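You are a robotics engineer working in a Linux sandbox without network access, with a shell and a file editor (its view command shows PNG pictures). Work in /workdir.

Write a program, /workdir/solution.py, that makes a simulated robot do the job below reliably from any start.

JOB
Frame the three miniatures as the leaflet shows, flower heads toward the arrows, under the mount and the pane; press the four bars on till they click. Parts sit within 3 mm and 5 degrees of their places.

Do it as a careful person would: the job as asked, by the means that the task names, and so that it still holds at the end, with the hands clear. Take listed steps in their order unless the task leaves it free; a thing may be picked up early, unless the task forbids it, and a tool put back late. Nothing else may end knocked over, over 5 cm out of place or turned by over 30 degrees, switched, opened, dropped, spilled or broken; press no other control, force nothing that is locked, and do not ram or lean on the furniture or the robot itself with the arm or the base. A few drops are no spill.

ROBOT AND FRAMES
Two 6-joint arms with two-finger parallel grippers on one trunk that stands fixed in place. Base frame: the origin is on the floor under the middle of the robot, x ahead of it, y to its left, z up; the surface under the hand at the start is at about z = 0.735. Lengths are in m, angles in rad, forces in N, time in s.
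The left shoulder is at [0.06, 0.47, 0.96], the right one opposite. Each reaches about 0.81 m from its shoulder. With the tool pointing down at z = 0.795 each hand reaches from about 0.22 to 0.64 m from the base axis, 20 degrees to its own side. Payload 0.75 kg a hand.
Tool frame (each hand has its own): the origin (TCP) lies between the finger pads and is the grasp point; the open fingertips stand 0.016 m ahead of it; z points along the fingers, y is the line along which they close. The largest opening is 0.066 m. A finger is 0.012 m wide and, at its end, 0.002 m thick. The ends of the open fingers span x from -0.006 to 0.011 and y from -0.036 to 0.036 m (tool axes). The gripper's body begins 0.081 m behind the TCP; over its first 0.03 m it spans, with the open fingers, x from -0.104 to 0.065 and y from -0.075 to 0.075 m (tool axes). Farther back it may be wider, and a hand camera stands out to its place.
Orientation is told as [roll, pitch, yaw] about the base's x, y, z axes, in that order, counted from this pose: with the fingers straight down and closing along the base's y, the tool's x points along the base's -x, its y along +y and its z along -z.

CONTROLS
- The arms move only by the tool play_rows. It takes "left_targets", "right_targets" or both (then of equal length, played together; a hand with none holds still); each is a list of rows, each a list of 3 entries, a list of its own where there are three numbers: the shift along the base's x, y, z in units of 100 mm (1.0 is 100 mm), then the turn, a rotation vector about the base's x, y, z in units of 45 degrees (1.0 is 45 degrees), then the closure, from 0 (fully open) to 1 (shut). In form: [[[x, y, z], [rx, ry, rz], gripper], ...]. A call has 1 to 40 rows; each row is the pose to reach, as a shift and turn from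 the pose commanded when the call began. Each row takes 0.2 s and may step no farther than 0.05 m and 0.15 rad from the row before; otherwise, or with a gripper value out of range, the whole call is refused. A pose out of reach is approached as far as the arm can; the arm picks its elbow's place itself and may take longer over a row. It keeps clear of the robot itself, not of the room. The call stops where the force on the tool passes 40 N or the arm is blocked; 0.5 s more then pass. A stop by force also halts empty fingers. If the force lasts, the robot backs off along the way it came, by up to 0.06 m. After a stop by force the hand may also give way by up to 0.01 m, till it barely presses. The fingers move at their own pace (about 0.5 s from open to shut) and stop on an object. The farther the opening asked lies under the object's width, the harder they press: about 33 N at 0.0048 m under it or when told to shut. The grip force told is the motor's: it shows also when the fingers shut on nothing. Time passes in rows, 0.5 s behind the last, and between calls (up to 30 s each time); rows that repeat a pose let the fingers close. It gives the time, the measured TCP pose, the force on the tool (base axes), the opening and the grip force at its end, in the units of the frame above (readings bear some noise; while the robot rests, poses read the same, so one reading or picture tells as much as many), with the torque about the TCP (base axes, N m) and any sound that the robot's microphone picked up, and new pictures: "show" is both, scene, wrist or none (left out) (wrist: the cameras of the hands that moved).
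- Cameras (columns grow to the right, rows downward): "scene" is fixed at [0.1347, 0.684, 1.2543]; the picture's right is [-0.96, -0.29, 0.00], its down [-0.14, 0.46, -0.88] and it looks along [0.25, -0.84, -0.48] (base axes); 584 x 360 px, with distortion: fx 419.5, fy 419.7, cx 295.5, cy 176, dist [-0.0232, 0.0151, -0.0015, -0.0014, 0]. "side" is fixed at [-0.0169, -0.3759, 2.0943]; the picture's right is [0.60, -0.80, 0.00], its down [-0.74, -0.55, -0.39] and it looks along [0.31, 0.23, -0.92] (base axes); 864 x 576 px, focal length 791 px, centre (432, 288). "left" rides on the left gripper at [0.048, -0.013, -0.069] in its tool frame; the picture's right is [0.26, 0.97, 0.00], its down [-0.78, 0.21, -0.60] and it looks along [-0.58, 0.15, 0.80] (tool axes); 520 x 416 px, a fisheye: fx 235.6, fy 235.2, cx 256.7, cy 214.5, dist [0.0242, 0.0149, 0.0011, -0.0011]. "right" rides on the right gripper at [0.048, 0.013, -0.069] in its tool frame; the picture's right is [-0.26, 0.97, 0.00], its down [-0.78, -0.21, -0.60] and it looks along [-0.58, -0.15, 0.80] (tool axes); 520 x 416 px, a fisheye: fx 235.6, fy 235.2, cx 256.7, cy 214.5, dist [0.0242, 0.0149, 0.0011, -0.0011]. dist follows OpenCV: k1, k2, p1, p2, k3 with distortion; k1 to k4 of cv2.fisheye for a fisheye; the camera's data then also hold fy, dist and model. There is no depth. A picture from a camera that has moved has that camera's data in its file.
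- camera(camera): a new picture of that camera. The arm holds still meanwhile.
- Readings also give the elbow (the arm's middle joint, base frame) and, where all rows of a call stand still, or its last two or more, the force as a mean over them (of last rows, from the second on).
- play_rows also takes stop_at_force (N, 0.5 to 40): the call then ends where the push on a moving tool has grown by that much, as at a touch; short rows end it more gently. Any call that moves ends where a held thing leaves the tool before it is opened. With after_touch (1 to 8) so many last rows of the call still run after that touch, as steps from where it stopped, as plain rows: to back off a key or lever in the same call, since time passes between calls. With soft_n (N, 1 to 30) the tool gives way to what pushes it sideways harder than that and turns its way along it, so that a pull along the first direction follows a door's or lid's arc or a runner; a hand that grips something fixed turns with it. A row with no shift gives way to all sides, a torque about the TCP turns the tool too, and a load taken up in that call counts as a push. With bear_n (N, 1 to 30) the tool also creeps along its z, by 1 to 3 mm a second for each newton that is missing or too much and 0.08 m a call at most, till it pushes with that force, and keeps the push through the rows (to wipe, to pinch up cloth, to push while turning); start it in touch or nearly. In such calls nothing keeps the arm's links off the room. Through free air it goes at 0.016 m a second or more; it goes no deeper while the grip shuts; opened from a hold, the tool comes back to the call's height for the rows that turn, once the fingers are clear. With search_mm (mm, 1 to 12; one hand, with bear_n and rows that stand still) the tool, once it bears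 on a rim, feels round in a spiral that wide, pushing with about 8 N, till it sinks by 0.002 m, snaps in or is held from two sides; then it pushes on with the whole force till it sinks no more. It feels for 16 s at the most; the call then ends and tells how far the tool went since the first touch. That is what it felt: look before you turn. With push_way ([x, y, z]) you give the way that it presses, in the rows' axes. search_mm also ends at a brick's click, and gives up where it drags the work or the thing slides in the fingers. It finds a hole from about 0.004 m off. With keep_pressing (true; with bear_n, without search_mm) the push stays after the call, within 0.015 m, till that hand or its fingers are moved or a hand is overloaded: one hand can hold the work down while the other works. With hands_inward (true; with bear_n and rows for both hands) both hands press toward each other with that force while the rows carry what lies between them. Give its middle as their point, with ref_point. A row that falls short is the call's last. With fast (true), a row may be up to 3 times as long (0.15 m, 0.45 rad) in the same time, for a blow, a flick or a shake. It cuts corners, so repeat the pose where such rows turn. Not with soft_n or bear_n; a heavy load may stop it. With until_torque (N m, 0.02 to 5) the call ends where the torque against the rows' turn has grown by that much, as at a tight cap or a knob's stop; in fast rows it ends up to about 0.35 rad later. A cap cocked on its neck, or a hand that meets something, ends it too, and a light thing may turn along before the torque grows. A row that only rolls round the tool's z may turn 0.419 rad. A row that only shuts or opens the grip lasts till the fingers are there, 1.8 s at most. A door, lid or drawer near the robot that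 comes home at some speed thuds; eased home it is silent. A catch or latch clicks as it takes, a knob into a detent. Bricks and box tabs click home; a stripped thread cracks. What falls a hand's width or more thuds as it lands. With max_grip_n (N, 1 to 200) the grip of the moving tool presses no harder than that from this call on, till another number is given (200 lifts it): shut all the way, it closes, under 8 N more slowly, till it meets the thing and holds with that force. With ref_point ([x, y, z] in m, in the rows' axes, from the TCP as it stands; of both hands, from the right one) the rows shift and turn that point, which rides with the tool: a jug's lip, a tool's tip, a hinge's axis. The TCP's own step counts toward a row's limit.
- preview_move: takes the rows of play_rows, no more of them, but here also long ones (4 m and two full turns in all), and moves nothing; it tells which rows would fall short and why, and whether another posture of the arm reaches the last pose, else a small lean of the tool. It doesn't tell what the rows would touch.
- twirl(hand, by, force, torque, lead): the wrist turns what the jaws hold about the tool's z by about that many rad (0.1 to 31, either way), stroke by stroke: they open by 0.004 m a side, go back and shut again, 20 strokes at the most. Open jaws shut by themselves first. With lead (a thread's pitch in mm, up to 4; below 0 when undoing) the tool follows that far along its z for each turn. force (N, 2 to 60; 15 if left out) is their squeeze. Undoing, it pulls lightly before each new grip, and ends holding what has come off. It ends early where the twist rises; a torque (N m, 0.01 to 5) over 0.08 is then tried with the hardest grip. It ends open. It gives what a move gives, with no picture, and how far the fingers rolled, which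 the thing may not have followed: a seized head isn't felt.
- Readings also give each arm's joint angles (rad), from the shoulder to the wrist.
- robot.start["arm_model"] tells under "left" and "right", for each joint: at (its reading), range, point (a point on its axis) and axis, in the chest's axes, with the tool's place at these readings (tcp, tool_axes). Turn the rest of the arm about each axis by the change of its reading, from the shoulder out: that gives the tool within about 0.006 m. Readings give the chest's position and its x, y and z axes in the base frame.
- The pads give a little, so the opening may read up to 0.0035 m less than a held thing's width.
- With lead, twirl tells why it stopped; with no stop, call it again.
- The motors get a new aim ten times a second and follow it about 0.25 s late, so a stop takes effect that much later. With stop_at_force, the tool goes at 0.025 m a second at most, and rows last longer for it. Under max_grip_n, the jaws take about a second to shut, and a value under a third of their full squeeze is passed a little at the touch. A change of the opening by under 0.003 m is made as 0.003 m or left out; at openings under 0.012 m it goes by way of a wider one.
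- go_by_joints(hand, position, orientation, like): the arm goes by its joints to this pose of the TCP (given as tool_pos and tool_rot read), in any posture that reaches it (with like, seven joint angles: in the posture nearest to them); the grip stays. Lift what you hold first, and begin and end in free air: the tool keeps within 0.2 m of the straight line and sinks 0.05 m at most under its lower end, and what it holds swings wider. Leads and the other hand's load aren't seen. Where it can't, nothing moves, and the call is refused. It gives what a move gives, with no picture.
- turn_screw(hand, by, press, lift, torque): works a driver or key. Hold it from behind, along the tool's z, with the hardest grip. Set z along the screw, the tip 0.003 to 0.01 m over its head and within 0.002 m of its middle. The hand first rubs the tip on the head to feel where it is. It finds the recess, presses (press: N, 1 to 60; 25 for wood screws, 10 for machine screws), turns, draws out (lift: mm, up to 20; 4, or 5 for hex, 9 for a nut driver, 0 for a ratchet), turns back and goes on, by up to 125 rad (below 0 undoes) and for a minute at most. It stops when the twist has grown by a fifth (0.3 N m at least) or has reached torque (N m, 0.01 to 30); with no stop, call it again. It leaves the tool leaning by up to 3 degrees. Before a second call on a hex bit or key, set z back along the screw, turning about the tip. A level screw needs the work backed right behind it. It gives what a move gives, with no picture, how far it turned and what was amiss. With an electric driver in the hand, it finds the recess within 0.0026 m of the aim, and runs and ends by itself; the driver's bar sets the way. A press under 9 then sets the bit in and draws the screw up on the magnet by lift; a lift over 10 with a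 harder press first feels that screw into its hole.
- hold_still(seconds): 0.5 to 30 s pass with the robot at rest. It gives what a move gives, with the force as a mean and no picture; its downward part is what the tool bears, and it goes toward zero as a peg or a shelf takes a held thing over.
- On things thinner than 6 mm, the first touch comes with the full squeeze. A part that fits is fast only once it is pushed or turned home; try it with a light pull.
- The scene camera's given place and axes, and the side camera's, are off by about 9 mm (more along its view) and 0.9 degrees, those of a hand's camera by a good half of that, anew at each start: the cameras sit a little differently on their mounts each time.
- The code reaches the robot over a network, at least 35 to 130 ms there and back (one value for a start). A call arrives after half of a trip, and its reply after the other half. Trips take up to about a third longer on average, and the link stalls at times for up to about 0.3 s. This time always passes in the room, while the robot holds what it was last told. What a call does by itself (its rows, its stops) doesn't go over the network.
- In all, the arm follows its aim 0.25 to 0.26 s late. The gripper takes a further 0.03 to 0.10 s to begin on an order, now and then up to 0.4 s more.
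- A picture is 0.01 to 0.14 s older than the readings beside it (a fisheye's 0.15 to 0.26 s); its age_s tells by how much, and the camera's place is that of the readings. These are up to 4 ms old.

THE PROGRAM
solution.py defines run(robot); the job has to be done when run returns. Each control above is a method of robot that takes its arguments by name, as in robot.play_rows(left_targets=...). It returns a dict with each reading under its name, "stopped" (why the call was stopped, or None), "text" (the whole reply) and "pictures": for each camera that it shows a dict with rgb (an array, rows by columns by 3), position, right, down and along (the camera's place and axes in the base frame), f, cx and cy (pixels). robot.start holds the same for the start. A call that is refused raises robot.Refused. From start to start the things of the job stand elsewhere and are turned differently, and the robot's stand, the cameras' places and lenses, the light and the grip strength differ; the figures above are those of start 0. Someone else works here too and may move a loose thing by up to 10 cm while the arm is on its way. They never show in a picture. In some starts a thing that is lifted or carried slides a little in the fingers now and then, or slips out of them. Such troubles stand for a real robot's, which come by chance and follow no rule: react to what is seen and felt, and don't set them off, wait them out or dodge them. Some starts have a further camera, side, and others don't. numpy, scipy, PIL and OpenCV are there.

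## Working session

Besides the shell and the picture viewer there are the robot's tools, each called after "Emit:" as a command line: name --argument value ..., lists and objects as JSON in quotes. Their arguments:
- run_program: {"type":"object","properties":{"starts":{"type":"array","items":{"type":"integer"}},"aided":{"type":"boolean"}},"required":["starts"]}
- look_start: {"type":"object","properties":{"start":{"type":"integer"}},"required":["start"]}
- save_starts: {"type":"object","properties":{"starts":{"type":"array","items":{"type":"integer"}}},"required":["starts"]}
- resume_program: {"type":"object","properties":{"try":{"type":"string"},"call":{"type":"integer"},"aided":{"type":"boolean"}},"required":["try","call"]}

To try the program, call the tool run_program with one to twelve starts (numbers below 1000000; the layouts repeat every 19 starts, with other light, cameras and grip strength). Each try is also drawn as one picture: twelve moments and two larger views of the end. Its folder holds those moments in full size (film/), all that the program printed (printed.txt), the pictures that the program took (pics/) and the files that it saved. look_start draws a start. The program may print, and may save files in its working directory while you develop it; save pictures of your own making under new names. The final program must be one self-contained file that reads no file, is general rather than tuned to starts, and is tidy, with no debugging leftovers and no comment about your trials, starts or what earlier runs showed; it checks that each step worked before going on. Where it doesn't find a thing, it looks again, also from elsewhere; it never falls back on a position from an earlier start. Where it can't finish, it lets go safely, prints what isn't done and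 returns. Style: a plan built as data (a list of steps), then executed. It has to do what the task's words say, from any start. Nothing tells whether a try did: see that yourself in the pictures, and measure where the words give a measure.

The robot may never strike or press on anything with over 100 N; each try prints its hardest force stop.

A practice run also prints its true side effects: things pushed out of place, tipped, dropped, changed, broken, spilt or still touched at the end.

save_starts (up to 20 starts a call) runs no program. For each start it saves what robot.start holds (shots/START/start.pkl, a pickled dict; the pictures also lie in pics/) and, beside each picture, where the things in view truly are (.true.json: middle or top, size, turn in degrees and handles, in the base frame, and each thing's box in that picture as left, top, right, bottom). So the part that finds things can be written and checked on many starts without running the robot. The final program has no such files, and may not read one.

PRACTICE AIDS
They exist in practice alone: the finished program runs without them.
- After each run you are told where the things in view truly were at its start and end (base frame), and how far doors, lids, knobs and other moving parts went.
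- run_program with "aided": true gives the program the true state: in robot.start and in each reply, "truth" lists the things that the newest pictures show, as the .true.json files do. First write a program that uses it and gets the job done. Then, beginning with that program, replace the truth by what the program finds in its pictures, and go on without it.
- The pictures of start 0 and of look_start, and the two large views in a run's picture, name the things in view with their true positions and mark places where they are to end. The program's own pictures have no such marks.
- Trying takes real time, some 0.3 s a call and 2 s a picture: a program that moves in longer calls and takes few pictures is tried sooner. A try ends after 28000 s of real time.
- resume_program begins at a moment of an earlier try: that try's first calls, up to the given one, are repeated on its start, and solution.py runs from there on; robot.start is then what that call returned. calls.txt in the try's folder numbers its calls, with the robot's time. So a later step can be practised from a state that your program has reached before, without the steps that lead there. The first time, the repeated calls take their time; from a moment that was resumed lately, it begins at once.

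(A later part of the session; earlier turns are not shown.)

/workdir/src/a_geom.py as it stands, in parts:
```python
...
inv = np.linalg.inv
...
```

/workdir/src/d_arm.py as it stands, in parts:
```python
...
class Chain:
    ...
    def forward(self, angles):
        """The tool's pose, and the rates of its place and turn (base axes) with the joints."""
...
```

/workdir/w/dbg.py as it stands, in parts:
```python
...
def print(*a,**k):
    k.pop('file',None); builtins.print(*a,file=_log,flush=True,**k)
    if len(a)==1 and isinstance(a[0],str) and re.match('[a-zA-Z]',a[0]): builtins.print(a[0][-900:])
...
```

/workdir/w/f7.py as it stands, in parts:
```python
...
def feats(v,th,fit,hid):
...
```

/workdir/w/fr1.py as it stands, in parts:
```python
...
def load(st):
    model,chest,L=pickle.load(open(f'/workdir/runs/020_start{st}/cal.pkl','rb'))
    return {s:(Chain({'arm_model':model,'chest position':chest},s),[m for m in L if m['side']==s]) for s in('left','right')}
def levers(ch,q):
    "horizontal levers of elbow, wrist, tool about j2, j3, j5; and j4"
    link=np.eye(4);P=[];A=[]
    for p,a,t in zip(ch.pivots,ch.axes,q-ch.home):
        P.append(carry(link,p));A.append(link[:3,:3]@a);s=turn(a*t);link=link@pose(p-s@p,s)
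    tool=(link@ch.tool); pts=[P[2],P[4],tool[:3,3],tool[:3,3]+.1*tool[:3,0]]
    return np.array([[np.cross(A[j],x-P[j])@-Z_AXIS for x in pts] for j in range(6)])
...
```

```bash
cd /workdir; cat src/c_track.py; cat w/dbg.py; cat w/x10.py
```

```text
# ---------------------------------------------------------------- fitting shapes to a hand camera's picture

@dataclass
class Fit:
    """A shape's pose in the camera, what the picture tells about it, and how much of it was found.

    `share` is the part of the edges in sight that was found, `crosswise` that of those across its length.
    """
    pose: np.ndarray
    information: np.ndarray
    found: int
    share: float
    crosswise: float
    error: float

    @property
    def merit(self):
        return self.found * self.share * (1.5 - self.error)

    def offset(self, other):
        """About how many pixels the edges of the shape at another pose lie from the fitted ones."""
        step = six_of(inv(other) @ self.pose)
        return np.sqrt(step @ self.information @ step / max(self.found, 1))


def camera_pose(picture):
    return pose(picture["position"], squared_up(np.array([picture["right"], picture["down"], picture["along"]]).T))


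class Lens:
    """A hand's fisheye camera: its projection and its place in the tool's frame."""

    def __init__(self, picture, tool):
        self.focal = np.array([picture["f"], picture.get("fy", picture["f"])])
        self.centre = np.array([picture["cx"], picture["cy"]])
        self.bend = np.r_[np.asarray(picture["dist"])[3::-1], 1.0]
        self.nominal = self.mount = inv(tool) @ camera_pose(picture)
        height, width = picture["rgb"].shape[:2]
        grid = np.stack(np.meshgrid(np.arange(width), np.arange(height)), -1)
        radius = norm(grid - self.centre, axis=2)
        lit = cv2.blur(picture["rgb"].max(2), (5, 5)) > 20
        self.circle = radius < np.percentile(radius[lit], 99.9) - 5
        self.circle[:2] = self.circle[-2:] = self.circle[:, :2] = self.circle[:, -2:] = False
        self.all_rays = self.rays(grid).astype(np.float32)
        self.masks = {}

    def project(self, points):
        off_axis = np.hypot(points[..., 0], points[..., 1])
        angle = np.arctan2(off_axis, points[..., 2])
        scale = angle * np.polyval(self.bend, angle ** 2) / np.maximum(off_axis, 1e-12)
        return points[..., :2] * scale[..., None] * self.focal + self.centre

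    def rays(self, pixels):
        bent = (np.asarray(pixels, float) - self.centre) / self.focal
        angle = length = norm(bent, axis=-1, keepdims=True)
        for _ in range(6):
            angle = length / np.polyval(self.bend, angle ** 2)
        return np.concatenate([unit(bent) * np.sin(angle), np.cos(angle)], -1)

    def calibrate(self, rgb, opening):
        """Finds where the camera truly sits from the fingers' outlines. Tells whether they were found."""
        tool = inv(self.nominal)
        fit = View(self, rgb).fit(fingers_shape(opening), tool, spread([4, 4, 9], 0.4, self.nominal), least=6)
        if fit.share > 0.7:
            self.mount, self.masks = inv(fit.pose), {}
        return fit.share > 0.7

    def covered(self, corners, margin):
        """The pixels behind the convex hull of some points, given in the camera's frame."""
        planes = ConvexHull(np.vstack([np.zeros(3), unit(corners)])).equations
        planes = planes[np.abs(planes[:, 3]) < 1e-9, :3].astype(np.float32)
        inside = np.full(self.circle.shape, len(planes) > 0)
        for plane in planes:
            inside &= self.all_rays @ plane < margin / self.focal[0]
        return inside

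    def beside_fingers(self, opening):
        key = round(opening / (0.4 * MM))
        if key not in self.masks:
            solids = [(solid + Y_AXIS * key * 0.2 * MM) * [1, side, 1] for solid in FINGER_SOLIDS for side in (-1, 1)]
            hidden = [self.covered(carry(inv(self.mount), solid), 3) for solid in solids + [PALM_SOLID]]
            self.masks[key] = self.circle & ~np.any(hidden, 0)
        return self.masks[key]


class View:
    """One picture of a hand camera. With an opening given, the fingers are masked."""

    def __init__(self, lens, rgb, opening=None):
        self.lens, self.project = lens, lens.project
        self.rgb = rgb.astype(np.float32)
        self.clear = lens.circle if opening is None else lens.beside_fingers(opening)
        self.logs = np.log(cv2.GaussianBlur(self.rgb, (0, 0), 0.8) + 10)
        self.slopes = None

    def shows(self, pixels):
        height, width = self.clear.shape
        at = np.rint(pixels).astype(int)
        return self.clear[at[..., 1].clip(0, height - 1), at[..., 0].clip(0, width - 1)]

    def colours(self, pixels):
        pixels = pixels.astype(np.float32)
        return cv2.remap(self.rgb, pixels, None, cv2.INTER_CUBIC, borderMode=cv2.BORDER_REPLICATE)

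    def logs_at(self, pixels):
        return cv2.remap(self.logs, pixels.astype(np.float32), None, cv2.INTER_LINEAR, borderMode=cv2.BORDER_REPLICATE)

    def rates(self, at, points):
        """Pixels of the points of a thing at the pose `at`, and their rates with its small motions."""
        seen = carry(at, points)
        pixels = self.project(seen)
        by_shift = np.stack([self.project(seen + 1e-5 * axis) - pixels for axis in at[:3, :3].T], -1) / 1e-5
        return pixels, np.concatenate([by_shift, np.cross(points[:, None], by_shift)], -1)

    def edges(self, shape, at, hiders):
        """The samples in sight: indices, pixels, normals onto their faces, colour steps and weights.

        The faint edges of glass count only where the ground behind them is plain.
        """
        eye = inv(at)[:3, 3]
        to_eye = eye - shape.points
        walled = (to_eye * shape.outward).sum(1) > 0
        contrast = np.where(walled[:, None], shape.crease, shape.outline)
        pixels, rates = self.rates(at, shape.points)
        tangent, outward, down = ((rates[..., :3] @ way[..., None])[..., 0]
                                  for way in (shape.along, shape.outward, -shape.face))
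        normal = unit(tangent[:, ::-1] * [1, -1])
        normal *= -np.sign((normal * outward).sum(1, keepdims=True))
        wall = np.abs((down * normal).sum(1)) * shape.drop
        keep = contrast.any(1) & self.shows(pixels) & ((unit(to_eye) * shape.face).sum(1) > 0.1)
        keep &= ~(walled & (wall > 0.4) & (wall < 2.0))
        index = np.flatnonzero(keep)
        index = index[~shape.hides(eye, shape.points[index] + 0.1 * MM * unit(to_eye[index]), -0.02 * MM)]
        for other, other_at in hiders:
            into = inv(other_at) @ at
            spots, margin = shape.points[index], 0.8 * MM
            if shape.glassy:
                spots, margin = spots + 5 * (spots - eye), 3 * MM
            hidden = partial(other.hides, carry(into, eye), carry(into, spots))
            index = index[~hidden(margin) | (other.plain and hidden(-2.5 * MM))]
        weight = np.minimum(1, norm(tangent[index], axis=1) * shape.spacing[index] / 4)
        return index, pixels[index], normal[index], contrast[index], weight

    def steps(self, pixels, normal, contrast, reach, least):
        """Offsets and strengths of the three best colour steps across each sample."""
        across = np.arange(-reach - 2, reach + 2.01, 0.5)
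        line = pixels[:, None] + normal[:, None] * across[:, None]
        beside = 1.2 * (normal[:, ::-1] * [1, -1])[:, None]
        colour = sum(self.colours(line + side * beside) for side in (-1, 0, 1)) / 3
        colour = colour ** 2 / (2 * colour.mean(1, keepdims=True) + 10)
        rise = 2 * gaussian_filter1d((colour * unit(contrast)[:, None]).sum(2), 1.2, axis=1, order=1, mode="nearest")
        before, here, after = rise[:, 3:-5], rise[:, 4:-4], rise[:, 5:-3]
        peak = (here > before) & (here >= after) & (here > least) & self.shows(line[:, 4:-4])
        offset = across[4:-4] + 0.25 * (before - after) / np.minimum(before - 2 * here + after, -1e-6)
        best = np.argsort(-(here * peak), 1)[:, :3]
        return np.take_along_axis(offset, best, 1), np.take_along_axis(here * peak, best, 1)

    def refine(self, shape, at, expected, doubt, hiders=(), reaches=(5, 3, 2), least=3.0):
        """Moves the shape onto the edges near it, weighed against where it was expected."""
        prior = inv(doubt)
        for reach in reaches:
            index, pixels, normal, contrast, weight = self.edges(shape, at, hiders)
            if len(index) < 8:
                return Fit(at, np.zeros((6, 6)), 0, 0.0, 0.0, 9.0)
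            offsets, strength = self.steps(pixels, normal, contrast, reach, least)
            trust = np.minimum(strength / (4 * least), 1) * np.sqrt(strength / (strength[:, :1] + 1e-6))
            for scale in reach * np.array([0.6, 0.4, 0.3, 0.25]):
                now, rates = self.rates(at, shape.points[index])
                rows = (normal[:, None] @ rates)[:, 0]
                misses = offsets - ((now - pixels) * normal).sum(1, keepdims=True)
                votes = trust / (1 + (misses / scale) ** 2) ** 2
                miss = np.take_along_axis(misses, votes.argmax(1)[:, None], 1)[:, 0]
                pull = rows.T * (weight * votes.max(1)) / (0.6 + scale / 2) ** 2
                information = pull @ rows
                step = np.linalg.solve(information + prior, pull @ miss - prior @ six_of(inv(expected) @ at))
                at = at @ motion(step)
        good = (np.abs(miss) < 1) & (votes.max(1) > 0.02)
        error = float(np.sqrt(np.mean(miss[good] ** 2))) if good.any() else 9.0
        found, across = weight[good].sum(), weight * (np.abs(shape.along[index, 0]) < 0.5)
        return Fit(at, information, int(found), found / weight.sum(), (across[good].sum() + 3) / (across.sum() + 3), error)

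    def guesses(self, shape, at, doubt, hiders, least, count=5):
        """The poses within the doubt that match the picture's coarse edges best."""
        index, pixels, normal, contrast, _ = self.edges(shape, at, hiders)
        if len(index) < 8:
            return []
        some = np.unique(np.linspace(0, len(index) - 1, 160).astype(int))
        pixels, normal, contrast = pixels[some], normal[some], contrast[some]
        rates = self.rates(at, shape.points[index[some]])[1]
        root = np.linalg.cholesky(doubt)
        _, sizes, ways = np.linalg.svd((rates @ root).reshape(-1, 6), full_matrices=False)
        sizes /= np.sqrt(len(some))
        if sizes[0] < 1.5:
            return []
        if self.slopes is None:
            soft = cv2.GaussianBlur(self.rgb, (0, 0), 1.5)
            self.slopes = np.concatenate(np.gradient(soft, axis=(1, 0)), 2) * self.clear[..., None]
        trials = int(np.clip(3 * np.prod(np.maximum(1, 1.5 * sizes)), 200, 12000))
        draws = 1.25 * np.random.default_rng(0).standard_normal((trials, 6)) * (sizes > 1.2)
        moves = draws @ ways @ root.T
        spots = np.rint(pixels + np.einsum("nij,mj->mni", rates, moves)).astype(int)
        height, width = self.clear.shape
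        wanted = (normal[:, :, None] * unit(contrast)[:, None]).reshape(-1, 6).astype(np.float32)
        slopes = self.slopes[spots[..., 1].clip(0, height - 1), spots[..., 0].clip(0, width - 1)]
        score = np.tanh(np.einsum("mnk,nk->mn", slopes, wanted) / (2.5 * least)).mean(1) - 0.004 * (draws ** 2).sum(1)
        chosen = []
        for k in np.argsort(-score)[:60]:
            if all(norm((draws[k] - draws[j]) * sizes) > 4 for j in chosen):
                chosen.append(k)
        return [at @ motion(moves[k]) for k in chosen[:count]]

    def fit(self, shape, expected, doubt, hiders=(), least=3.0, start=None):
        """The best fit of a shape that is expected at a pose in the camera, with a covariance."""
        if start is None:
            starts = [expected] + self.guesses(shape, expected, doubt, hiders, least)
            fits = [self.refine(shape, at, expected, doubt, hiders, least=least) for at in starts]
            start = max(fits, key=lambda fit: fit.merit).pose
        return self.refine(shape, start, expected, doubt, hiders, (2, 2), least)

    def likenesses(self, shape, at, hiders):
        """The samples in sight, and how well the picture agrees with each."""
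        index, pixels, normal, contrast, _ = self.edges(shape, at, hiders)
        if not len(index):
            return index, np.zeros(0)
        inner, outer = self.logs_at(np.stack([pixels + 2.5 * normal, pixels - 2.5 * normal]))
        return index, shape.likeness(inner - outer, contrast)

    def sides(self, shape, at, hiders):
        """How well the picture agrees with the edges that face -u, +u, -v and +v, and with all of them."""
        index, likeness = self.likenesses(shape, at, hiders)
        groups = [likeness[shape.outward[index] @ way > 0.9] for way in (-X_AXIS, X_AXIS, -Y_AXIS, Y_AXIS)]
        return np.array([np.median(group) if len(group) > 3 else 0.0 for group in groups + [likeness]])

    def ends(self, shape, at, axis):
        """Just short of both ends of a shape, and just past them: 1 if its edges show, -1 if not, 0 if out of sight."""
        verdicts = []
        for shift, way in itertools.product((0, 22 * MM), (-axis, axis)):
            index, likeness = self.likenesses(shape, at @ pose(shift * way), ())
            last = (shape.points[index] @ way + 18 * MM > shape.size @ axis) & (np.abs(shape.along[index] @ way) > 0.5)
            verdicts.append(0 if last.sum() < 3 else 1 if np.median(likeness[last]) > 0.45 else -1)
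        return verdicts[:2], verdicts[2:]

    def ink(self, at, half):
        """Points on a white square, and the hues printed there."""
        side = np.linspace(-half, half, 21)
        points = np.stack(np.meshgrid(side, side, [0.0]), -1)[:, :, 0]
        logs = self.logs_at(self.project(carry(at, points))).reshape(-1, 3)
        ink = logs - logs[logs.sum(1) >= np.percentile(logs.sum(1), 70)].mean(0)
        return points.reshape(-1, 3), ink - ink.mean(1, keepdims=True)

    def scan(self, shape, camera, rest, yaws, low, high, count=6):
        """The poses that match best, of a shape that lies in some place and turn on a part of the table."""
        step = np.clip(shape.size[:2].max() / 10, 2.5 * MM, 4 * MM)
        cells = np.ceil((high - low) / step / 8).astype(int)
        coarse, fine = (np.stack(np.meshgrid(*(start + (np.arange(n * split) + 0.5) * step * 8 / split
                                               for start, n in zip(low, cells)), [0.0]), -1)[:, :, 0]
                        for split in (1, 8))
        logs = np.where(self.clear[..., None], self.logs, np.nan)
        into, to_eye = inv(camera), (camera[:3, 3] - fine).astype(np.float32)

        def chart(point):
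            pixels = cv2.resize(self.project(carry(into, coarse + point)).astype(np.float32), tuple(cells * 8))
            return cv2.remap(logs, pixels, None, cv2.INTER_NEAREST, borderMode=cv2.BORDER_REPLICATE)

        some = np.unique(np.linspace(0, len(shape.points) - 1, 40).astype(int))
        scores = np.zeros((len(yaws), *fine.shape[:2]), np.float32)
        for score, yaw in zip(scores, yaws):
            at = flat(0, 0, 0, yaw) @ rest
            for k, point, outward in zip(some, carry(at, shape.points[some]), shape.outward[some] @ at[:3, :3].T):
                rise = chart(point - 0.8 * step * outward) - chart(point + 0.8 * step * outward)
                likeness = shape.likeness(rise, shape.outline[k])
                if (shape.crease[k] != shape.outline[k]).any():
                    walled = to_eye @ outward.astype(np.float32) > point @ outward
                    likeness = np.where(walled, shape.likeness(rise, shape.crease[k]), likeness)
                score += cv2.patchNaNs(likeness.astype(np.float32), 0)
        best, poses = scores.max(0), []
        for _ in range(count):
            cell = np.unravel_index(best.argmax(), best.shape)
            poses.append(flat(*fine[cell], yaws[scores[:, cell[0], cell[1]].argmax()]) @ rest)
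            best[norm(fine - fine[cell], axis=2) < 5 * step] = -np.inf
        return poses
import pickle,time,re,traceback
np.set_printoptions(suppress=True,precision=1,linewidth=220)
import builtins
_log=open('log.txt','w')
def print(*a,**k):
    k.pop('file',None); builtins.print(*a,file=_log,flush=True,**k)
    if len(a)==1 and isinstance(a[0],str) and re.match('[a-zA-Z]',a[0]): builtins.print(a[0][-900:])
def draw(v,items,s=2,gamma=.7):
    im=cv2.resize((255*(v.rgb[...,::-1].clip(0,255)/255)**gamma).astype(np.uint8),None,fx=s,fy=s,interpolation=cv2.INTER_CUBIC)
    for sh,at,hid in items:
        idx,px,n,c,w=v.edges(sh,at,hid)
        if not len(idx): continue
        o,st=v.steps(px,n,c,2,1.0); ok=((np.abs(o)<.7)&(st>0)).any(1)
        for p,k in zip(px,ok): cv2.circle(im,tuple(np.rint(((p+.5)*s-.5)*16).astype(int)),14,(0,255,0) if k else (0,0,255),-1,cv2.LINE_AA,4)
    return im
DBG=dict(n=0,fits=[],leg=None,part=None,phase='',t=0,calls=0,truth={},nudges=0)
nm=lambda t:''.join(w[:(1 if w in('first','second','one','other') else 5)] for w in t.name.split()[:2] if w!='miniature')
_match=Scene.match
def match(self,hand,view,thing,extra=0,start=None):
    fit,acc=_match(self,hand,view,thing,extra,start); rec=[thing,fit,self.hiders(hand,thing),False,six_of(inv(self.sight(hand,thing)[0])@fit.pose),np.ndim(extra)>0]
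    DBG['fits'].append(rec)
    def accept(): rec[3]=True; acc()
    return fit,accept
Scene.match=match
_look=Worker.look
def look(self,hand,*a):
    DBG['fits']=[]; view,fits=_look(self,hand,*a); DBG['n']+=1; n=DBG['n']
    recs=[r for r in DBG['fits'] if (fits[r[0]] is r[1] if r[0] in fits else not r[5])]
    s=' '.join('%s%s%s:%d/%.2f%s%s'%(nm(t),'' if ok else '=' if t in fits else '!','W'*wide,f.found,f.share,'x%.2f'%f.crosswise if f.crosswise<.8 and(t in a or t.holder is hand) else '','' if max(norm(e[:3])*1e3,norm(e[3:])/DEG)<1 else '(%.1fmm,%.1fd)'%(norm(e[:3])*1e3,norm(e[3:])/DEG)) for t,f,h,ok,e,wide in recs if t in a or t is DBG['part'] or t is self.kit.frame and f.found>6 or f.found>20 and (not ok or max(norm(e[:3])*1e3,norm(e[3:])/DEG)>2))
    print(' L%d t=%.0f c%d n%d %s'%(n,DBG['t'],DBG['calls'],DBG['nudges'],s),end=''); DBG['nudges']=0
    p,leg=DBG['part'],DBG['leg']
    if DBG['phase'] in('pick','lay','release'):
        if p.holder is hand: e=six_of(inv(leg.grip)@inv(p.pose)); print('\n     held',e[:3]*1e3,e[3:]/DEG,end='')
        elif DBG['phase']=='pick': e=gap(p.now()@leg.grip,hand.now()); print('\n     tool',e[:3]*1e3,e[3:]/DEG,end='')
        if DBG['phase']!='pick': e=six_of(inv(leg.target())@p.now()); print('  part',e[:3]*1e3,e[3:]/DEG,'F',np.array(hand.arm.reply[hand.side+'_contact_force']),end='')
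        print(' w %.1f'%(hand.arm.opening*1e3),end='')
    print()
    cv2.imwrite('L%03d.jpg'%n,draw(view,[(t.sought,f.pose,h) for t,f,h,ok,e,wide in recs]))
    pickle.dump(dict(lens=DBG['W'].hands[0].robot.start['pictures'][hand.side]|dict(rgb=None),seated={p.name:p.pose for p in self.kit.parts if p.fast},side=hand.side,camera=hand.camera(),tool=hand.now(),opening=hand.arm.opening,mount=hand.lens.mount,call=DBG['calls'],things={t.name:(t.now(),t.holder and getattr(t.holder,'name','hand')) for t in self.scene.things},rgb=cv2.imencode('.png',view.rgb.astype(np.uint8))[1]),open('L%03d.pkl'%n,'wb'))
    return view,fits
Worker.look=look
def wrap(name):
    f=getattr(Worker,name)
    def g(self,part,leg):
        DBG.update(part=part,leg=leg,phase=name)
        if name!='release': print('==',name,part.name,leg.hand.side,'grip',leg.grip[:3,3]*1e3,'lean %.0f roll %.0f'%(np.arcsin(leg.grip[2,0])/DEG,np.arcsin(leg.grip[2,1])/DEG),'on',leg.support.name,'from',part.now()[:3,3]*1e3,'to',leg.target()[:3,3]*1e3)
        try: return f(self,part,leg)
        finally: DBG['phase']=''
    setattr(Worker,name,g)
for _n in('pick','lay','release'): wrap(_n)
_touch=Worker.touch
def touch(self,hand,axes,thing,point):
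    print('== touch',thing.name,point*1e3,hand.side,'lean %.0f'%(np.arccos(-axes[2,2])/DEG)); DBG['phase']='touch'; z=_touch(self,hand,axes,thing,point)
    print('   tips',carry(inv(thing.now())@hand.now(),FINGERTIPS)*1e3,'z %.2f'%(z*1e3),'F',hand.arm.reply[hand.side+'_contact_force']); DBG.update(phase='push',p0=hand.now(),hand=hand); return z
Worker.touch=touch
_lower=Worker.lower
def lower(self,*a): ok=_lower(self,*a); print('   ->lower',ok); return ok
Worker.lower=lower
_rub=Worker.rub
def rub(self,*a): print('   RUB',end=''); _rub(self,*a)
Worker.rub=rub
_lift=Worker.lift_off
def lift_off(self,hand): DBG['phase']=''; print(); _lift(self,hand)
Worker.lift_off=lift_off
_nudge=Worker.nudge
def nudge(self,hand,goal,*a,**k):
    DBG['nudges']+=1; _nudge(self,hand,goal,*a,**k)
    if DBG['phase']=='pick' and isinstance(DBG['part'],Sheet):
        R=DBG['part'].now()[:3,:3].T; print('   ~ %.1f %.1f %.1f'%tuple(R@(carry(hand.now(),FINGERTIPS)-carry(goal,FINGERTIPS))*1e3),end='')
Worker.nudge=nudge
_disc=Scene.discover
def discover(self,hand,view,thing,*a,**k):
    ok=_disc(self,hand,view,thing,*a,**k)
    if ok: print('   found',thing.name,thing.now()[:3,3]*1e3,'%.0f'%(yaw_of(thing.now())/DEG),'tilt %.0f'%(np.arccos(thing.now()[2,2])/DEG))
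    return ok
Scene.discover=discover
_hues=Leaflet.hues
def hues(self,view,at): h=_hues(self,view,at); print('   hues',(h*100).round(0).tolist()); return h
Leaflet.hues=hues
class Spy:
    def __init__(s,r): s.r=r; s.start=r.start; s.Refused=r.Refused
    def __getattr__(s,n):
        def f(**k):
            rep=getattr(s.r,n)(**k); DBG['calls']+=1; DBG['t']=rep.get('t',DBG['t'])
            for l in rep['text'].split('\n'):
                if re.search('heard|stopped|short by',l): print('   >> c%d'%DBG['calls'],l[:200])
            for t in rep.get('truth',()) if n=='camera' else ():
                key=t['name']; c=np.array(t['centre']); old=DBG['truth'].setdefault(key,[])
                if all(norm(c-o)>.006 for o in old):
                    held=DBG['part'] is not None and isinstance(DBG['part'].holder,Hand) and DBG['part'].name.split()[-2:][0] in key and DBG['part'] in DBG['W'].scene.things
                    if len(old)>=1+('bar' in key and 'board' not in key) and not held: print('   TRUTH',key,c*1e3,t['yaw'],t['tilt'])
                    if not held: old.append(c)
            return rep
        return f
_take=Arm.take
def take(self,reply):
    _take(self,reply)
    if DBG['phase']=='push' and DBG['hand'].arm is self: print('  ',gap(DBG['p0'],DBG['hand'].now())[:3]*1e3,'%.0fN'%reply[self.side+'_contact_force'][2],end='')
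Arm.take=take
_init=Worker.__init__
def init(self,robot): _init(self,robot); DBG['W']=self
Worker.__init__=init
_run=run
def run(robot):
    t0=time.time()
    try: _run(Spy(robot))
    except Exception: print(traceback.format_exc())
    print('robot time %.0f real %.0f cpu %.0f looks %d'%(DBG['t'],time.time()-t0,time.process_time(),DBG['n']))
_follow=Arm.follow
MOVES=[]
def follow(self,path,free=True):
    b,tr=self.angles,self.trail.copy(); ok=_follow(self,path,free)
    MOVES.append(dict(side=self.side,call=DBG['calls'],n=len(path),free=free,before=b,prev=([b]+list(path))[-2],goal=path[-1],got=self.angles,cmd=self.chain.inverse(self.aim,self.angles),trail=tr,lead=self.trailing(self.angles,np.zeros(6))@tr,reach=norm(self.chain.wrist(self.read)-self.chain.shoulder),err=gap(self.chain.forward(path[-1])[0],self.read),ok=ok))
    if len(MOVES)%5==0 or DBG['phase']=='pick': pickle.dump(MOVES,open('moves.pkl','wb'))
    return ok
Arm.follow=follow
def run(robot):
    import pickle
    rng=np.random.default_rng(int(abs(robot.start['left_tool_pos'][0])*1e5))
    W=Framer(robot); LOG=[]
    def play(arm,cmds,tag):
        b=arm.angles; ok=arm.play([arm.chain.forward(c)[0] for c in cmds]+[arm.chain.forward(cmds[-1])[0]])
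        LOG.append(dict(side=arm.side,tag=tag,before=b,got=arm.angles,aim=arm.aim,cmd=cmds[-1],prev=cmds[-2] if len(cmds)>1 else None,ok=ok,force=arm.reply[arm.side+'_contact_force'],text=arm.reply['text'] if len(LOG)<2 else ''))
    for hand in W.hands:
        arm=hand.arm; s=np.sign(hand.chain.shoulder[1]); W.park(next(h for h in W.hands if h is not hand)); n=0
        while n<14:
            x,y=rng.uniform(.27,.55),s*rng.uniform(-.1,.45); lean=rng.uniform(-10,35)*DEG; yaw=rng.choice([-90,90,0,180])*DEG+rng.normal()*.2
            tool=pose((x,y,.835),leaning_down(yaw,lean))
            if strain(hand,hand.chain.wrist(tool))==np.inf or not hand.can_take(tool,.066) or carry(tool,hand.bulk())[:,0].max()>.6: continue
            path=flight(hand,tool)
            if path is None: continue
            n+=1; b=arm.angles; arm.follow(path)
            LOG.append(dict(side=arm.side,tag='fly',before=b,got=arm.angles,aim=arm.aim,cmd=arm.chain.inverse(arm.aim,arm.angles),prev=path[-1]-path[-2],ok=True,force=arm.reply[arm.side+'_contact_force']))
            base=arm.chain.inverse(arm.aim,arm.angles); mid=arm.angles+arm.trailing(arm.angles,np.zeros(6))@arm.trail
            band=np.r_[4,24,12,4,5,4]*1e-3; d=np.zeros(6)
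            for k in range(16):
                if k%3==0: ways=rng.choice([-1,1],6); ways=np.where(np.abs(d)>.012,-np.sign(d),ways)
                d=d+ways*rng.uniform(.002,.009,6)
                play(arm,[mid+d+ways*band],'nudge')
    pickle.dump((robot.start['arm_model'],robot.start['chest position'],LOG),open('cal.pkl','wb'))
    for hand in W.hands: W.park(hand)
```

```bash
cd /workdir; cat w/fr1.py; echo ------; cat w/fr2.py; echo -----; cat w/fr3.py; echo ----; cat w/mv.py w/mv2.py; cat w/dev.py; ls runs | tail -30; ls runs/*/moves.pkl runs/*/cal.pkl
```

```text
from dev import *
from scipy.optimize import least_squares
np.set_printoptions(precision=1)
def load(st):
    model,chest,L=pickle.load(open(f'/workdir/runs/020_start{st}/cal.pkl','rb'))
    return {s:(Chain({'arm_model':model,'chest position':chest},s),[m for m in L if m['side']==s]) for s in('left','right')}
def levers(ch,q):
    "horizontal levers of elbow, wrist, tool about j2, j3, j5; and j4"
    link=np.eye(4);P=[];A=[]
    for p,a,t in zip(ch.pivots,ch.axes,q-ch.home):
        P.append(carry(link,p));A.append(link[:3,:3]@a);s=turn(a*t);link=link@pose(p-s@p,s)
    tool=(link@ch.tool); pts=[P[2],P[4],tool[:3,3],tool[:3,3]+.1*tool[:3,0]]
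    return np.array([[np.cross(A[j],x-P[j])@-Z_AXIS for x in pts] for j in range(6)])
def true_cmd(ch,m,off):
    a=m['aim'].copy(); a=pose(a[:3,3]+off[:3],a[:3,:3]@turn(off[3:])); return ch.inverse(a,m['cmd'])
if __name__=='__main__':
  for st in(87,76,82):
    for side,(ch,L) in load(st).items():
        N=[m for m in L if m['tag']=='nudge' and m['ok']]
        J=np.array([ch.forward(m['got'])[1] for m in N]); R=np.array([ch.forward(m['got'])[0][:3,:3] for m in N])
        O=np.array([np.linalg.solve(j,block_diag(np.eye(3),r)) for j,r in zip(J,R)])
        E=np.array([m['cmd']-m['got'] for m in N]); D=np.array([m['got']-m['before'] for m in N]); V=np.array([levers(ch,m['got']) for m in N])
        W=np.sign(D)*(np.abs(D)>.002)
        rows=[];y=[];jj=[]
        for k in range(len(N)):
            for j in range(6):
                if W[k,j]:
                    r=np.zeros((6,8)); r[j]=np.r_[1,V[k,j,0]*(j==1),V[k,j,1]*(j in(1,2)),(V[k,j,2]-V[k,j,1])*(j in(1,2,3,4)),W[k,j],W[k,j]*V[k,j,0]*(j==1),W[k,j]*V[k,j,1]*(j in(1,2)),W[k,j]*(V[k,j,2]-V[k,j,1])*(j in(1,2))]
                    rows.append(np.r_[-O[k,j],r.ravel()]);y.append(E[k,j]);jj.append(j)
        A,y,jj=np.array(rows),np.array(y),np.array(jj)
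        x=np.linalg.solve(A.T@A+1e-5*np.eye(54),A.T@y); res=y-A@x
        print(st,side,'off',x[:6]*1e3,'rms',np.array([res[jj==j].std() for j in range(6)])*1e3,'n',np.bincount(jj))
        for j in (range(6) if side=='left' and st==87 else (1,2)): print('    j%d'%(j+1),x[6:].reshape(6,8)[j]*1e3)
        print('    mean lever',V.mean(0)[1:3,:3].round(2).tolist())
------
from fr1 import *
ch,L=load(87)['left']; off=np.r_[-.4,1.7,12.1,22.5,-11.2,0]*1e-3
last=None
for m in L[:17*3]:
    c=true_cmd(ch,m,off)
    if m['tag']=='fly': print('fly', m['got'].round(2), levers(ch,m['got'])[1:3,:3].round(2).tolist()); c0=c
    print(' | '.join('%4.0f %4.0f e%4.0f'%(1e3*(c[j]-(last[j] if last is not None else c[j])),1e3*(m['got'][j]-m['before'][j]),1e3*(c[j]-m['got'][j])) if m['tag']!='fly' else '          e%4.0f'%(1e3*(c[j]-m['got'][j])) for j in range(6))); last=c
-----
from fr1 import *
np.set_printoptions(precision=2)
ALL=[]
for st in(87,76,82):
  for side,(ch,L) in load(st).items():
    off=np.r_[0,1,10,21,-11,0]*1e-3 if side=='left' else np.r_[0,0,7,-10,-15,0]*1e-3
    C=np.array([true_cmd(ch,m,off) for m in L]); Q=np.array([m['got'] for m in L]); E=C-Q
    seg=np.cumsum([m['tag']=='fly' for m in L]); dC=np.diff(C,axis=0,prepend=C[:1]); R=np.full(E.shape,np.nan)
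    for s in np.unique(seg):
        I=np.flatnonzero(seg==s)[2:]
        for j in range(6):
            for w in(-1,1):
                K=I[np.sign(dC[I,j])==w]
                if len(K)>2: R[K,j]=(E[K,j]-E[K,j].mean())*np.sqrt(len(K)/(len(K)-1))
    ok=~np.isnan(R).any(1); J=np.array([ch.forward(q)[1] for q in Q]); X=np.einsum('nij,nj->ni',J,R)
    print(st,side,'joint rms',np.nanstd(R,0)*1e3,'cart',X[ok].std(0)*1e3)
    ALL+=[(R[k],Q[k],dC[k],X[k],R[k-1],st) for k in np.flatnonzero(ok)]
R,Q,dC,X,Rp,S=map(np.array,zip(*ALL))
print(np.corrcoef(R.T))
for lo,hi in((0,1.1),(1.1,1.4),(1.4,1.7),(1.7,3)):
    k=(Q[:,2]>lo)&(Q[:,2]<hi); print('q3',lo,hi,k.sum(),R[k].std(0)*1e3,X[k].std(0)*1e3)
for lo,hi in((0,.6),(.6,.9),(.9,1.2),(1.2,3)):
    k=(Q[:,4]>lo)&(Q[:,4]<hi); print('q5',lo,hi,k.sum(),R[k].std(0)*1e3)
k=~np.isnan(Rp).any(1); print('lag1',[round(np.corrcoef(R[k,j],Rp[k,j])[0,1],2) for j in range(6)])
print('kurt',(R**4).mean(0)/R.var(0)**2)
----
import pickle,sys,numpy as np
np.set_printoptions(suppress=True,precision=0,linewidth=220)
M=pickle.load(open(f'runs/{sys.argv[1]}/moves.pkl','rb'))
f=lambda a:' '.join('%4.0f'%x for x in a*1e3)
for m in M:
    if int(sys.argv[2])<=m['call']<=int(sys.argv[3]):
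        print('c%d %s n%-2d %s r%.3f q2 %.3f'%(m['call'],m['side'][0],m['n'],'F' if m['free'] else ' ',m['reach'],m['got'][1]),'| step',f(m['goal']-m['prev']),'| miss',f(m['got']-m['goal']),'| cmd-got',f(m['cmd']-m['got']),'| fr',f(m['trail'][13:15]),'ld',f(m['lead'][1:3]),'| %.1f %.1f %.1f'%tuple(m['err'][:3]*1e3))
import pickle,sys,glob,numpy as np
np.set_printoptions(suppress=True,precision=1,linewidth=220)
for f in sys.argv[1:]:
  M=pickle.load(open(f+'/moves.pkl','rb'))
  segs=[]
  for m in M:
    if m['n']>3 or not segs or segs[-1][0]['side']!=m['side']: segs.append([])
    segs[-1].append(m)
  for s in segs:
    nd=[m for m in s if m['n']==1]
    if len(nd)<2: continue
    m=s[-1]; cg=np.mean([m['cmd']-m['got'] for m in nd],0)*1e3
    fr=[m for m in nd if m['free']]
    print('c%-4d %s r%.3f q3 %.2f q5 %.2f n%2d'%(s[0]['call'],m['side'][0],nd[0]['reach'],nd[0]['got'][2],nd[0]['got'][4],len(nd)),'rms %.1f'%(1e3*np.sqrt(np.mean([m['err'][:3]@m['err'][:3] for m in nd]))),'free %.1f'%(1e3*np.sqrt(np.mean([m['err'][:3]@m['err'][:3] for m in fr] or [0]))),'cmd-got',cg.round(),'off',m['trail'][:3]*1e3,'sag',m['trail'][7:9]*1e3,'fr',m['trail'][13:15]*1e3)
import sys,pickle,glob,time,json; sys.path.insert(0,'/workdir/w')
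for f in sorted(glob.glob('/workdir/src/[a-y]_*.py')): exec(compile(open(f).read(),f,'exec'))
np.set_printoptions(suppress=True,precision=2,linewidth=200)
from kin import rmat,Kin,J6
def campose(d): return pose(d['position'],squared_up(np.array([d['right'],d['down'],d['along']]).T))
def draw(v,items,s=2,gamma=.7):
    im=cv2.resize((255*(v.rgb[...,::-1].clip(0,255)/255)**gamma).astype(np.uint8),None,fx=s,fy=s,interpolation=cv2.INTER_CUBIC)
    m=cv2.resize(v.clear.astype(np.uint8),None,fx=s,fy=s,interpolation=cv2.INTER_NEAREST)
    cv2.drawContours(im,cv2.findContours(m,cv2.RETR_LIST,cv2.CHAIN_APPROX_NONE)[0],-1,(255,120,0),1)
    for it in items:
        sh,at=it[:2]; hid=it[2] if len(it)>2 else ()
        idx,px,n,c,w=v.edges(sh,at,hid)
        if not len(idx): continue
        o,st=v.steps(px,n,c,2,1.0); ok=((np.abs(o)<.7)&(st>0)).any(1)
        for p,k in zip(px,ok): cv2.circle(im,tuple(np.rint(((p+.5)*s-.5)*16).astype(int)),16 if s>1.5 else 8,(0,255,0) if k else (0,0,255),-1,cv2.LINE_AA,4)
    return im
def sheet(ims,out,cols=3):
    ims=list(ims)
    while len(ims)%cols and len(ims)>cols: ims.append(ims[0]*0)
    cv2.imwrite(out,np.vstack([np.hstack(ims[k:k+cols]) for k in range(0,len(ims),cols)]))
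def toolpose(r,h): return pose(r[h+'_tool_pos'],rmat(r[h+'_tool_rot']))
def lenses(st):
    o={}
    for h in('left','right'):
        o[h]=Lens(st['pictures'][h],toolpose(st,h)); assert o[h].calibrate(st['pictures'][h]['rgb'],st[h+'_grip_width'])
    return o
011_start34
011_start35
011_start38
012_start1
013_start39
013_start41
013_start45
013_start57
014_start45
015_start60
015_start62
015_start64
015_start67
015_start69
015_start73
016_start76
016_start92
017_start78
017_start80
017_start82
017_start84
017_start87
017_start89
017_start93
017_start94
018_start87
019_start87
020_start76
020_start82
020_start87
runs/019_start87/moves.pkl
runs/020_start76/cal.pkl
runs/020_start82/cal.pkl
runs/020_start87/cal.pkl
```

```bash
cd /workdir/w; export OMP_NUM_THREADS=1 OPENBLAS_NUM_THREADS=1; cat > fr4.py <<'E'
from fr1 import *
np.set_printoptions(precision=1)
D=[]
for si,st in enumerate((87,76,82)):
  for hi,(side,(ch,L)) in enumerate(load(st).items()):
    seg=0
    for k,m in enumerate(L):
        if m['tag']=='fly': seg+=1; first=k; continue
        if not m['ok']: continue
        T,J=ch.forward(m['got']); O=np.linalg.solve(J,block_diag(np.eye(3),T[:3,:3]))
        D.append(dict(g=si*2+hi,hi=hi,si=si,seg=(si*2+hi)*100+seg,k=k-first,J=J,O=O,E=m['cmd']-m['got'],d=m['got']-m['before'],dc=m['cmd']-L[k-1]['cmd'],V=levers(ch,m['got']),T=T,q=m['got']))
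pickle.dump(D,open('frD.pkl','wb'))
def fit(feats,name,perstart=True,show=True):
    A=[];Y=[];I=[]
    for n,m in enumerate(D):
        w=np.sign(m['d'])*(np.abs(m['d'])>.002)
        if m['k']<2: continue
        ok=(w!=0)&(np.sign(m['dc'])==w)
        if ok.sum()<3: continue
        F=feats(m,w); off=np.zeros((6,36)); g=m['g'] if perstart else m['hi']; off[:,g*6:g*6+6]=-m['O']
        Ji=inv(m['J']); C=Ji@np.diag(np.r_[.6,.6,.6,2,2,2]**2)@Ji.T*1e-6+np.eye(6)*.7e-3**2
        Wt=inv(np.linalg.cholesky(C[ok][:,ok]))
        A.append(Wt@np.c_[off,F][ok]);Y.append(Wt@m['E'][ok])
    A=np.vstack(A);Y=np.concatenate(Y)
    x=np.linalg.solve(A.T@A+np.eye(A.shape[1])/.1**2,A.T@Y); r=Y-A@x
    print(name,'chi %.3f'%r.std(),len(r))
    if show: print(x[:36].reshape(6,6)[:6 if perstart else 2]*1e3); print(x[36:].reshape(-1,6)*1e3)
    return x
dg=np.diag
if __name__=='__main__':
  fit(lambda m,w:np.c_[np.eye(6),dg(w)],'const',show=False)
  for nm,lv in(('wrist',lambda V:V[:,1]),('tool',lambda V:V[:,2]),('mid',lambda V:(V[:,1]+V[:,2])/2)):
    fit(lambda m,w:np.c_[dg(lv(m['V'])),dg(w)],'sag '+nm,show=False)
    fit(lambda m,w:np.c_[dg(lv(m['V'])),dg(w),dg(w*abs(lv(m['V'])))],'sag+fr '+nm,show=nm=='mid')
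    fit(lambda m,w:np.c_[dg(lv(m['V'])),dg(w),dg(w*abs(lv(m['V'])))],'shared off sag+fr '+nm,False,show=nm=='mid')
  fit(lambda m,w:np.c_[np.eye(6),dg(m['V'][:,0]),dg(m['V'][:,1]),dg(m['V'][:,2]),dg(m['V'][:,3]),dg(w),dg(w*abs(m['V'][:,0])),dg(w*abs(m['V'][:,1])),dg(w*abs(m['V'][:,2]))],'all')
E
python3 fr4.py
```

```text
const chi 1.684 6320
sag wrist chi 1.342 6320
sag+fr wrist chi 1.229 6320
shared off sag+fr wrist chi 1.504 6320
sag tool chi 1.393 6320
sag+fr tool chi 1.296 6320
shared off sag+fr tool chi 1.556 6320
sag mid chi 1.316 6320
sag+fr mid chi 1.200 6320
[[ -1.1   1.7  11.   22.3 -11.2   0.8]
 [  0.7   0.2   6.   -5.  -16.2   0.9]
 [ -0.6   0.6   9.1  19.  -11.9  -2.2]
 [  0.7   0.3   8.  -11.9 -17.7   0.5]
 [ -0.6   0.8   9.   20.8 -11.2   1.5]
 [  0.   -0.2   6.4 -11.4 -13.1  -0.7]]
[[  0.  -53.  -18.8 -73.5 -21.1   0.7]
 [  2.8   8.4   7.8   1.6   2.8   2.1]
 [  0.   23.3  -5.6  10.9  -5.2  -0.6]]
shared off sag+fr mid chi 1.475 6320
[[ -0.7   1.1   9.7  20.8 -11.4   0.1]
 [  0.5   0.1   6.7  -9.3 -15.7   0.3]]
[[  0.  -52.5 -19.1 -79.9 -17.9  -4.9]
 [  2.8   8.5   7.9   1.5   2.7   2. ]
 [  0.   23.2  -5.9   8.5  -3.1  -0.6]]
all chi 1.156 6320
[[ -0.9   1.6  11.7  22.5 -12.  -14.2]
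 [  0.7   0.3   6.7  -5.  -16.6  15.7]
 [ -0.4   0.5   9.7  19.5 -12.  -17.1]
 [  0.9   0.5   8.6 -11.9 -18.   15.6]
 [ -0.4   0.7   9.7  20.9 -11.7 -13.3]
 [  0.1  -0.1   7.  -11.4 -13.8  14.2]]
[[  0.   -8.6  -0.3   0.2   5.   14.9]
 [  0.  -52.9   0.   -5.5  12.3  -8. ]
 [  0.  -10.9  -7.5   8.4   0.    1.5]
 [  0.   -6.9  -5.1 -37.6 -32.2   2.6]
 [  0.    5.5 -10.3   6.8  15.2  17. ]
 [  2.8  10.7   8.5   1.5   4.1   2.1]
 [  0.   21.5   0.    1.2  -5.6   0.5]
 [  0.   -1.3  -9.8   3.1   0.   -1.9]
 [  0.   10.1   1.3   5.9  -4.8   1.2]]
```

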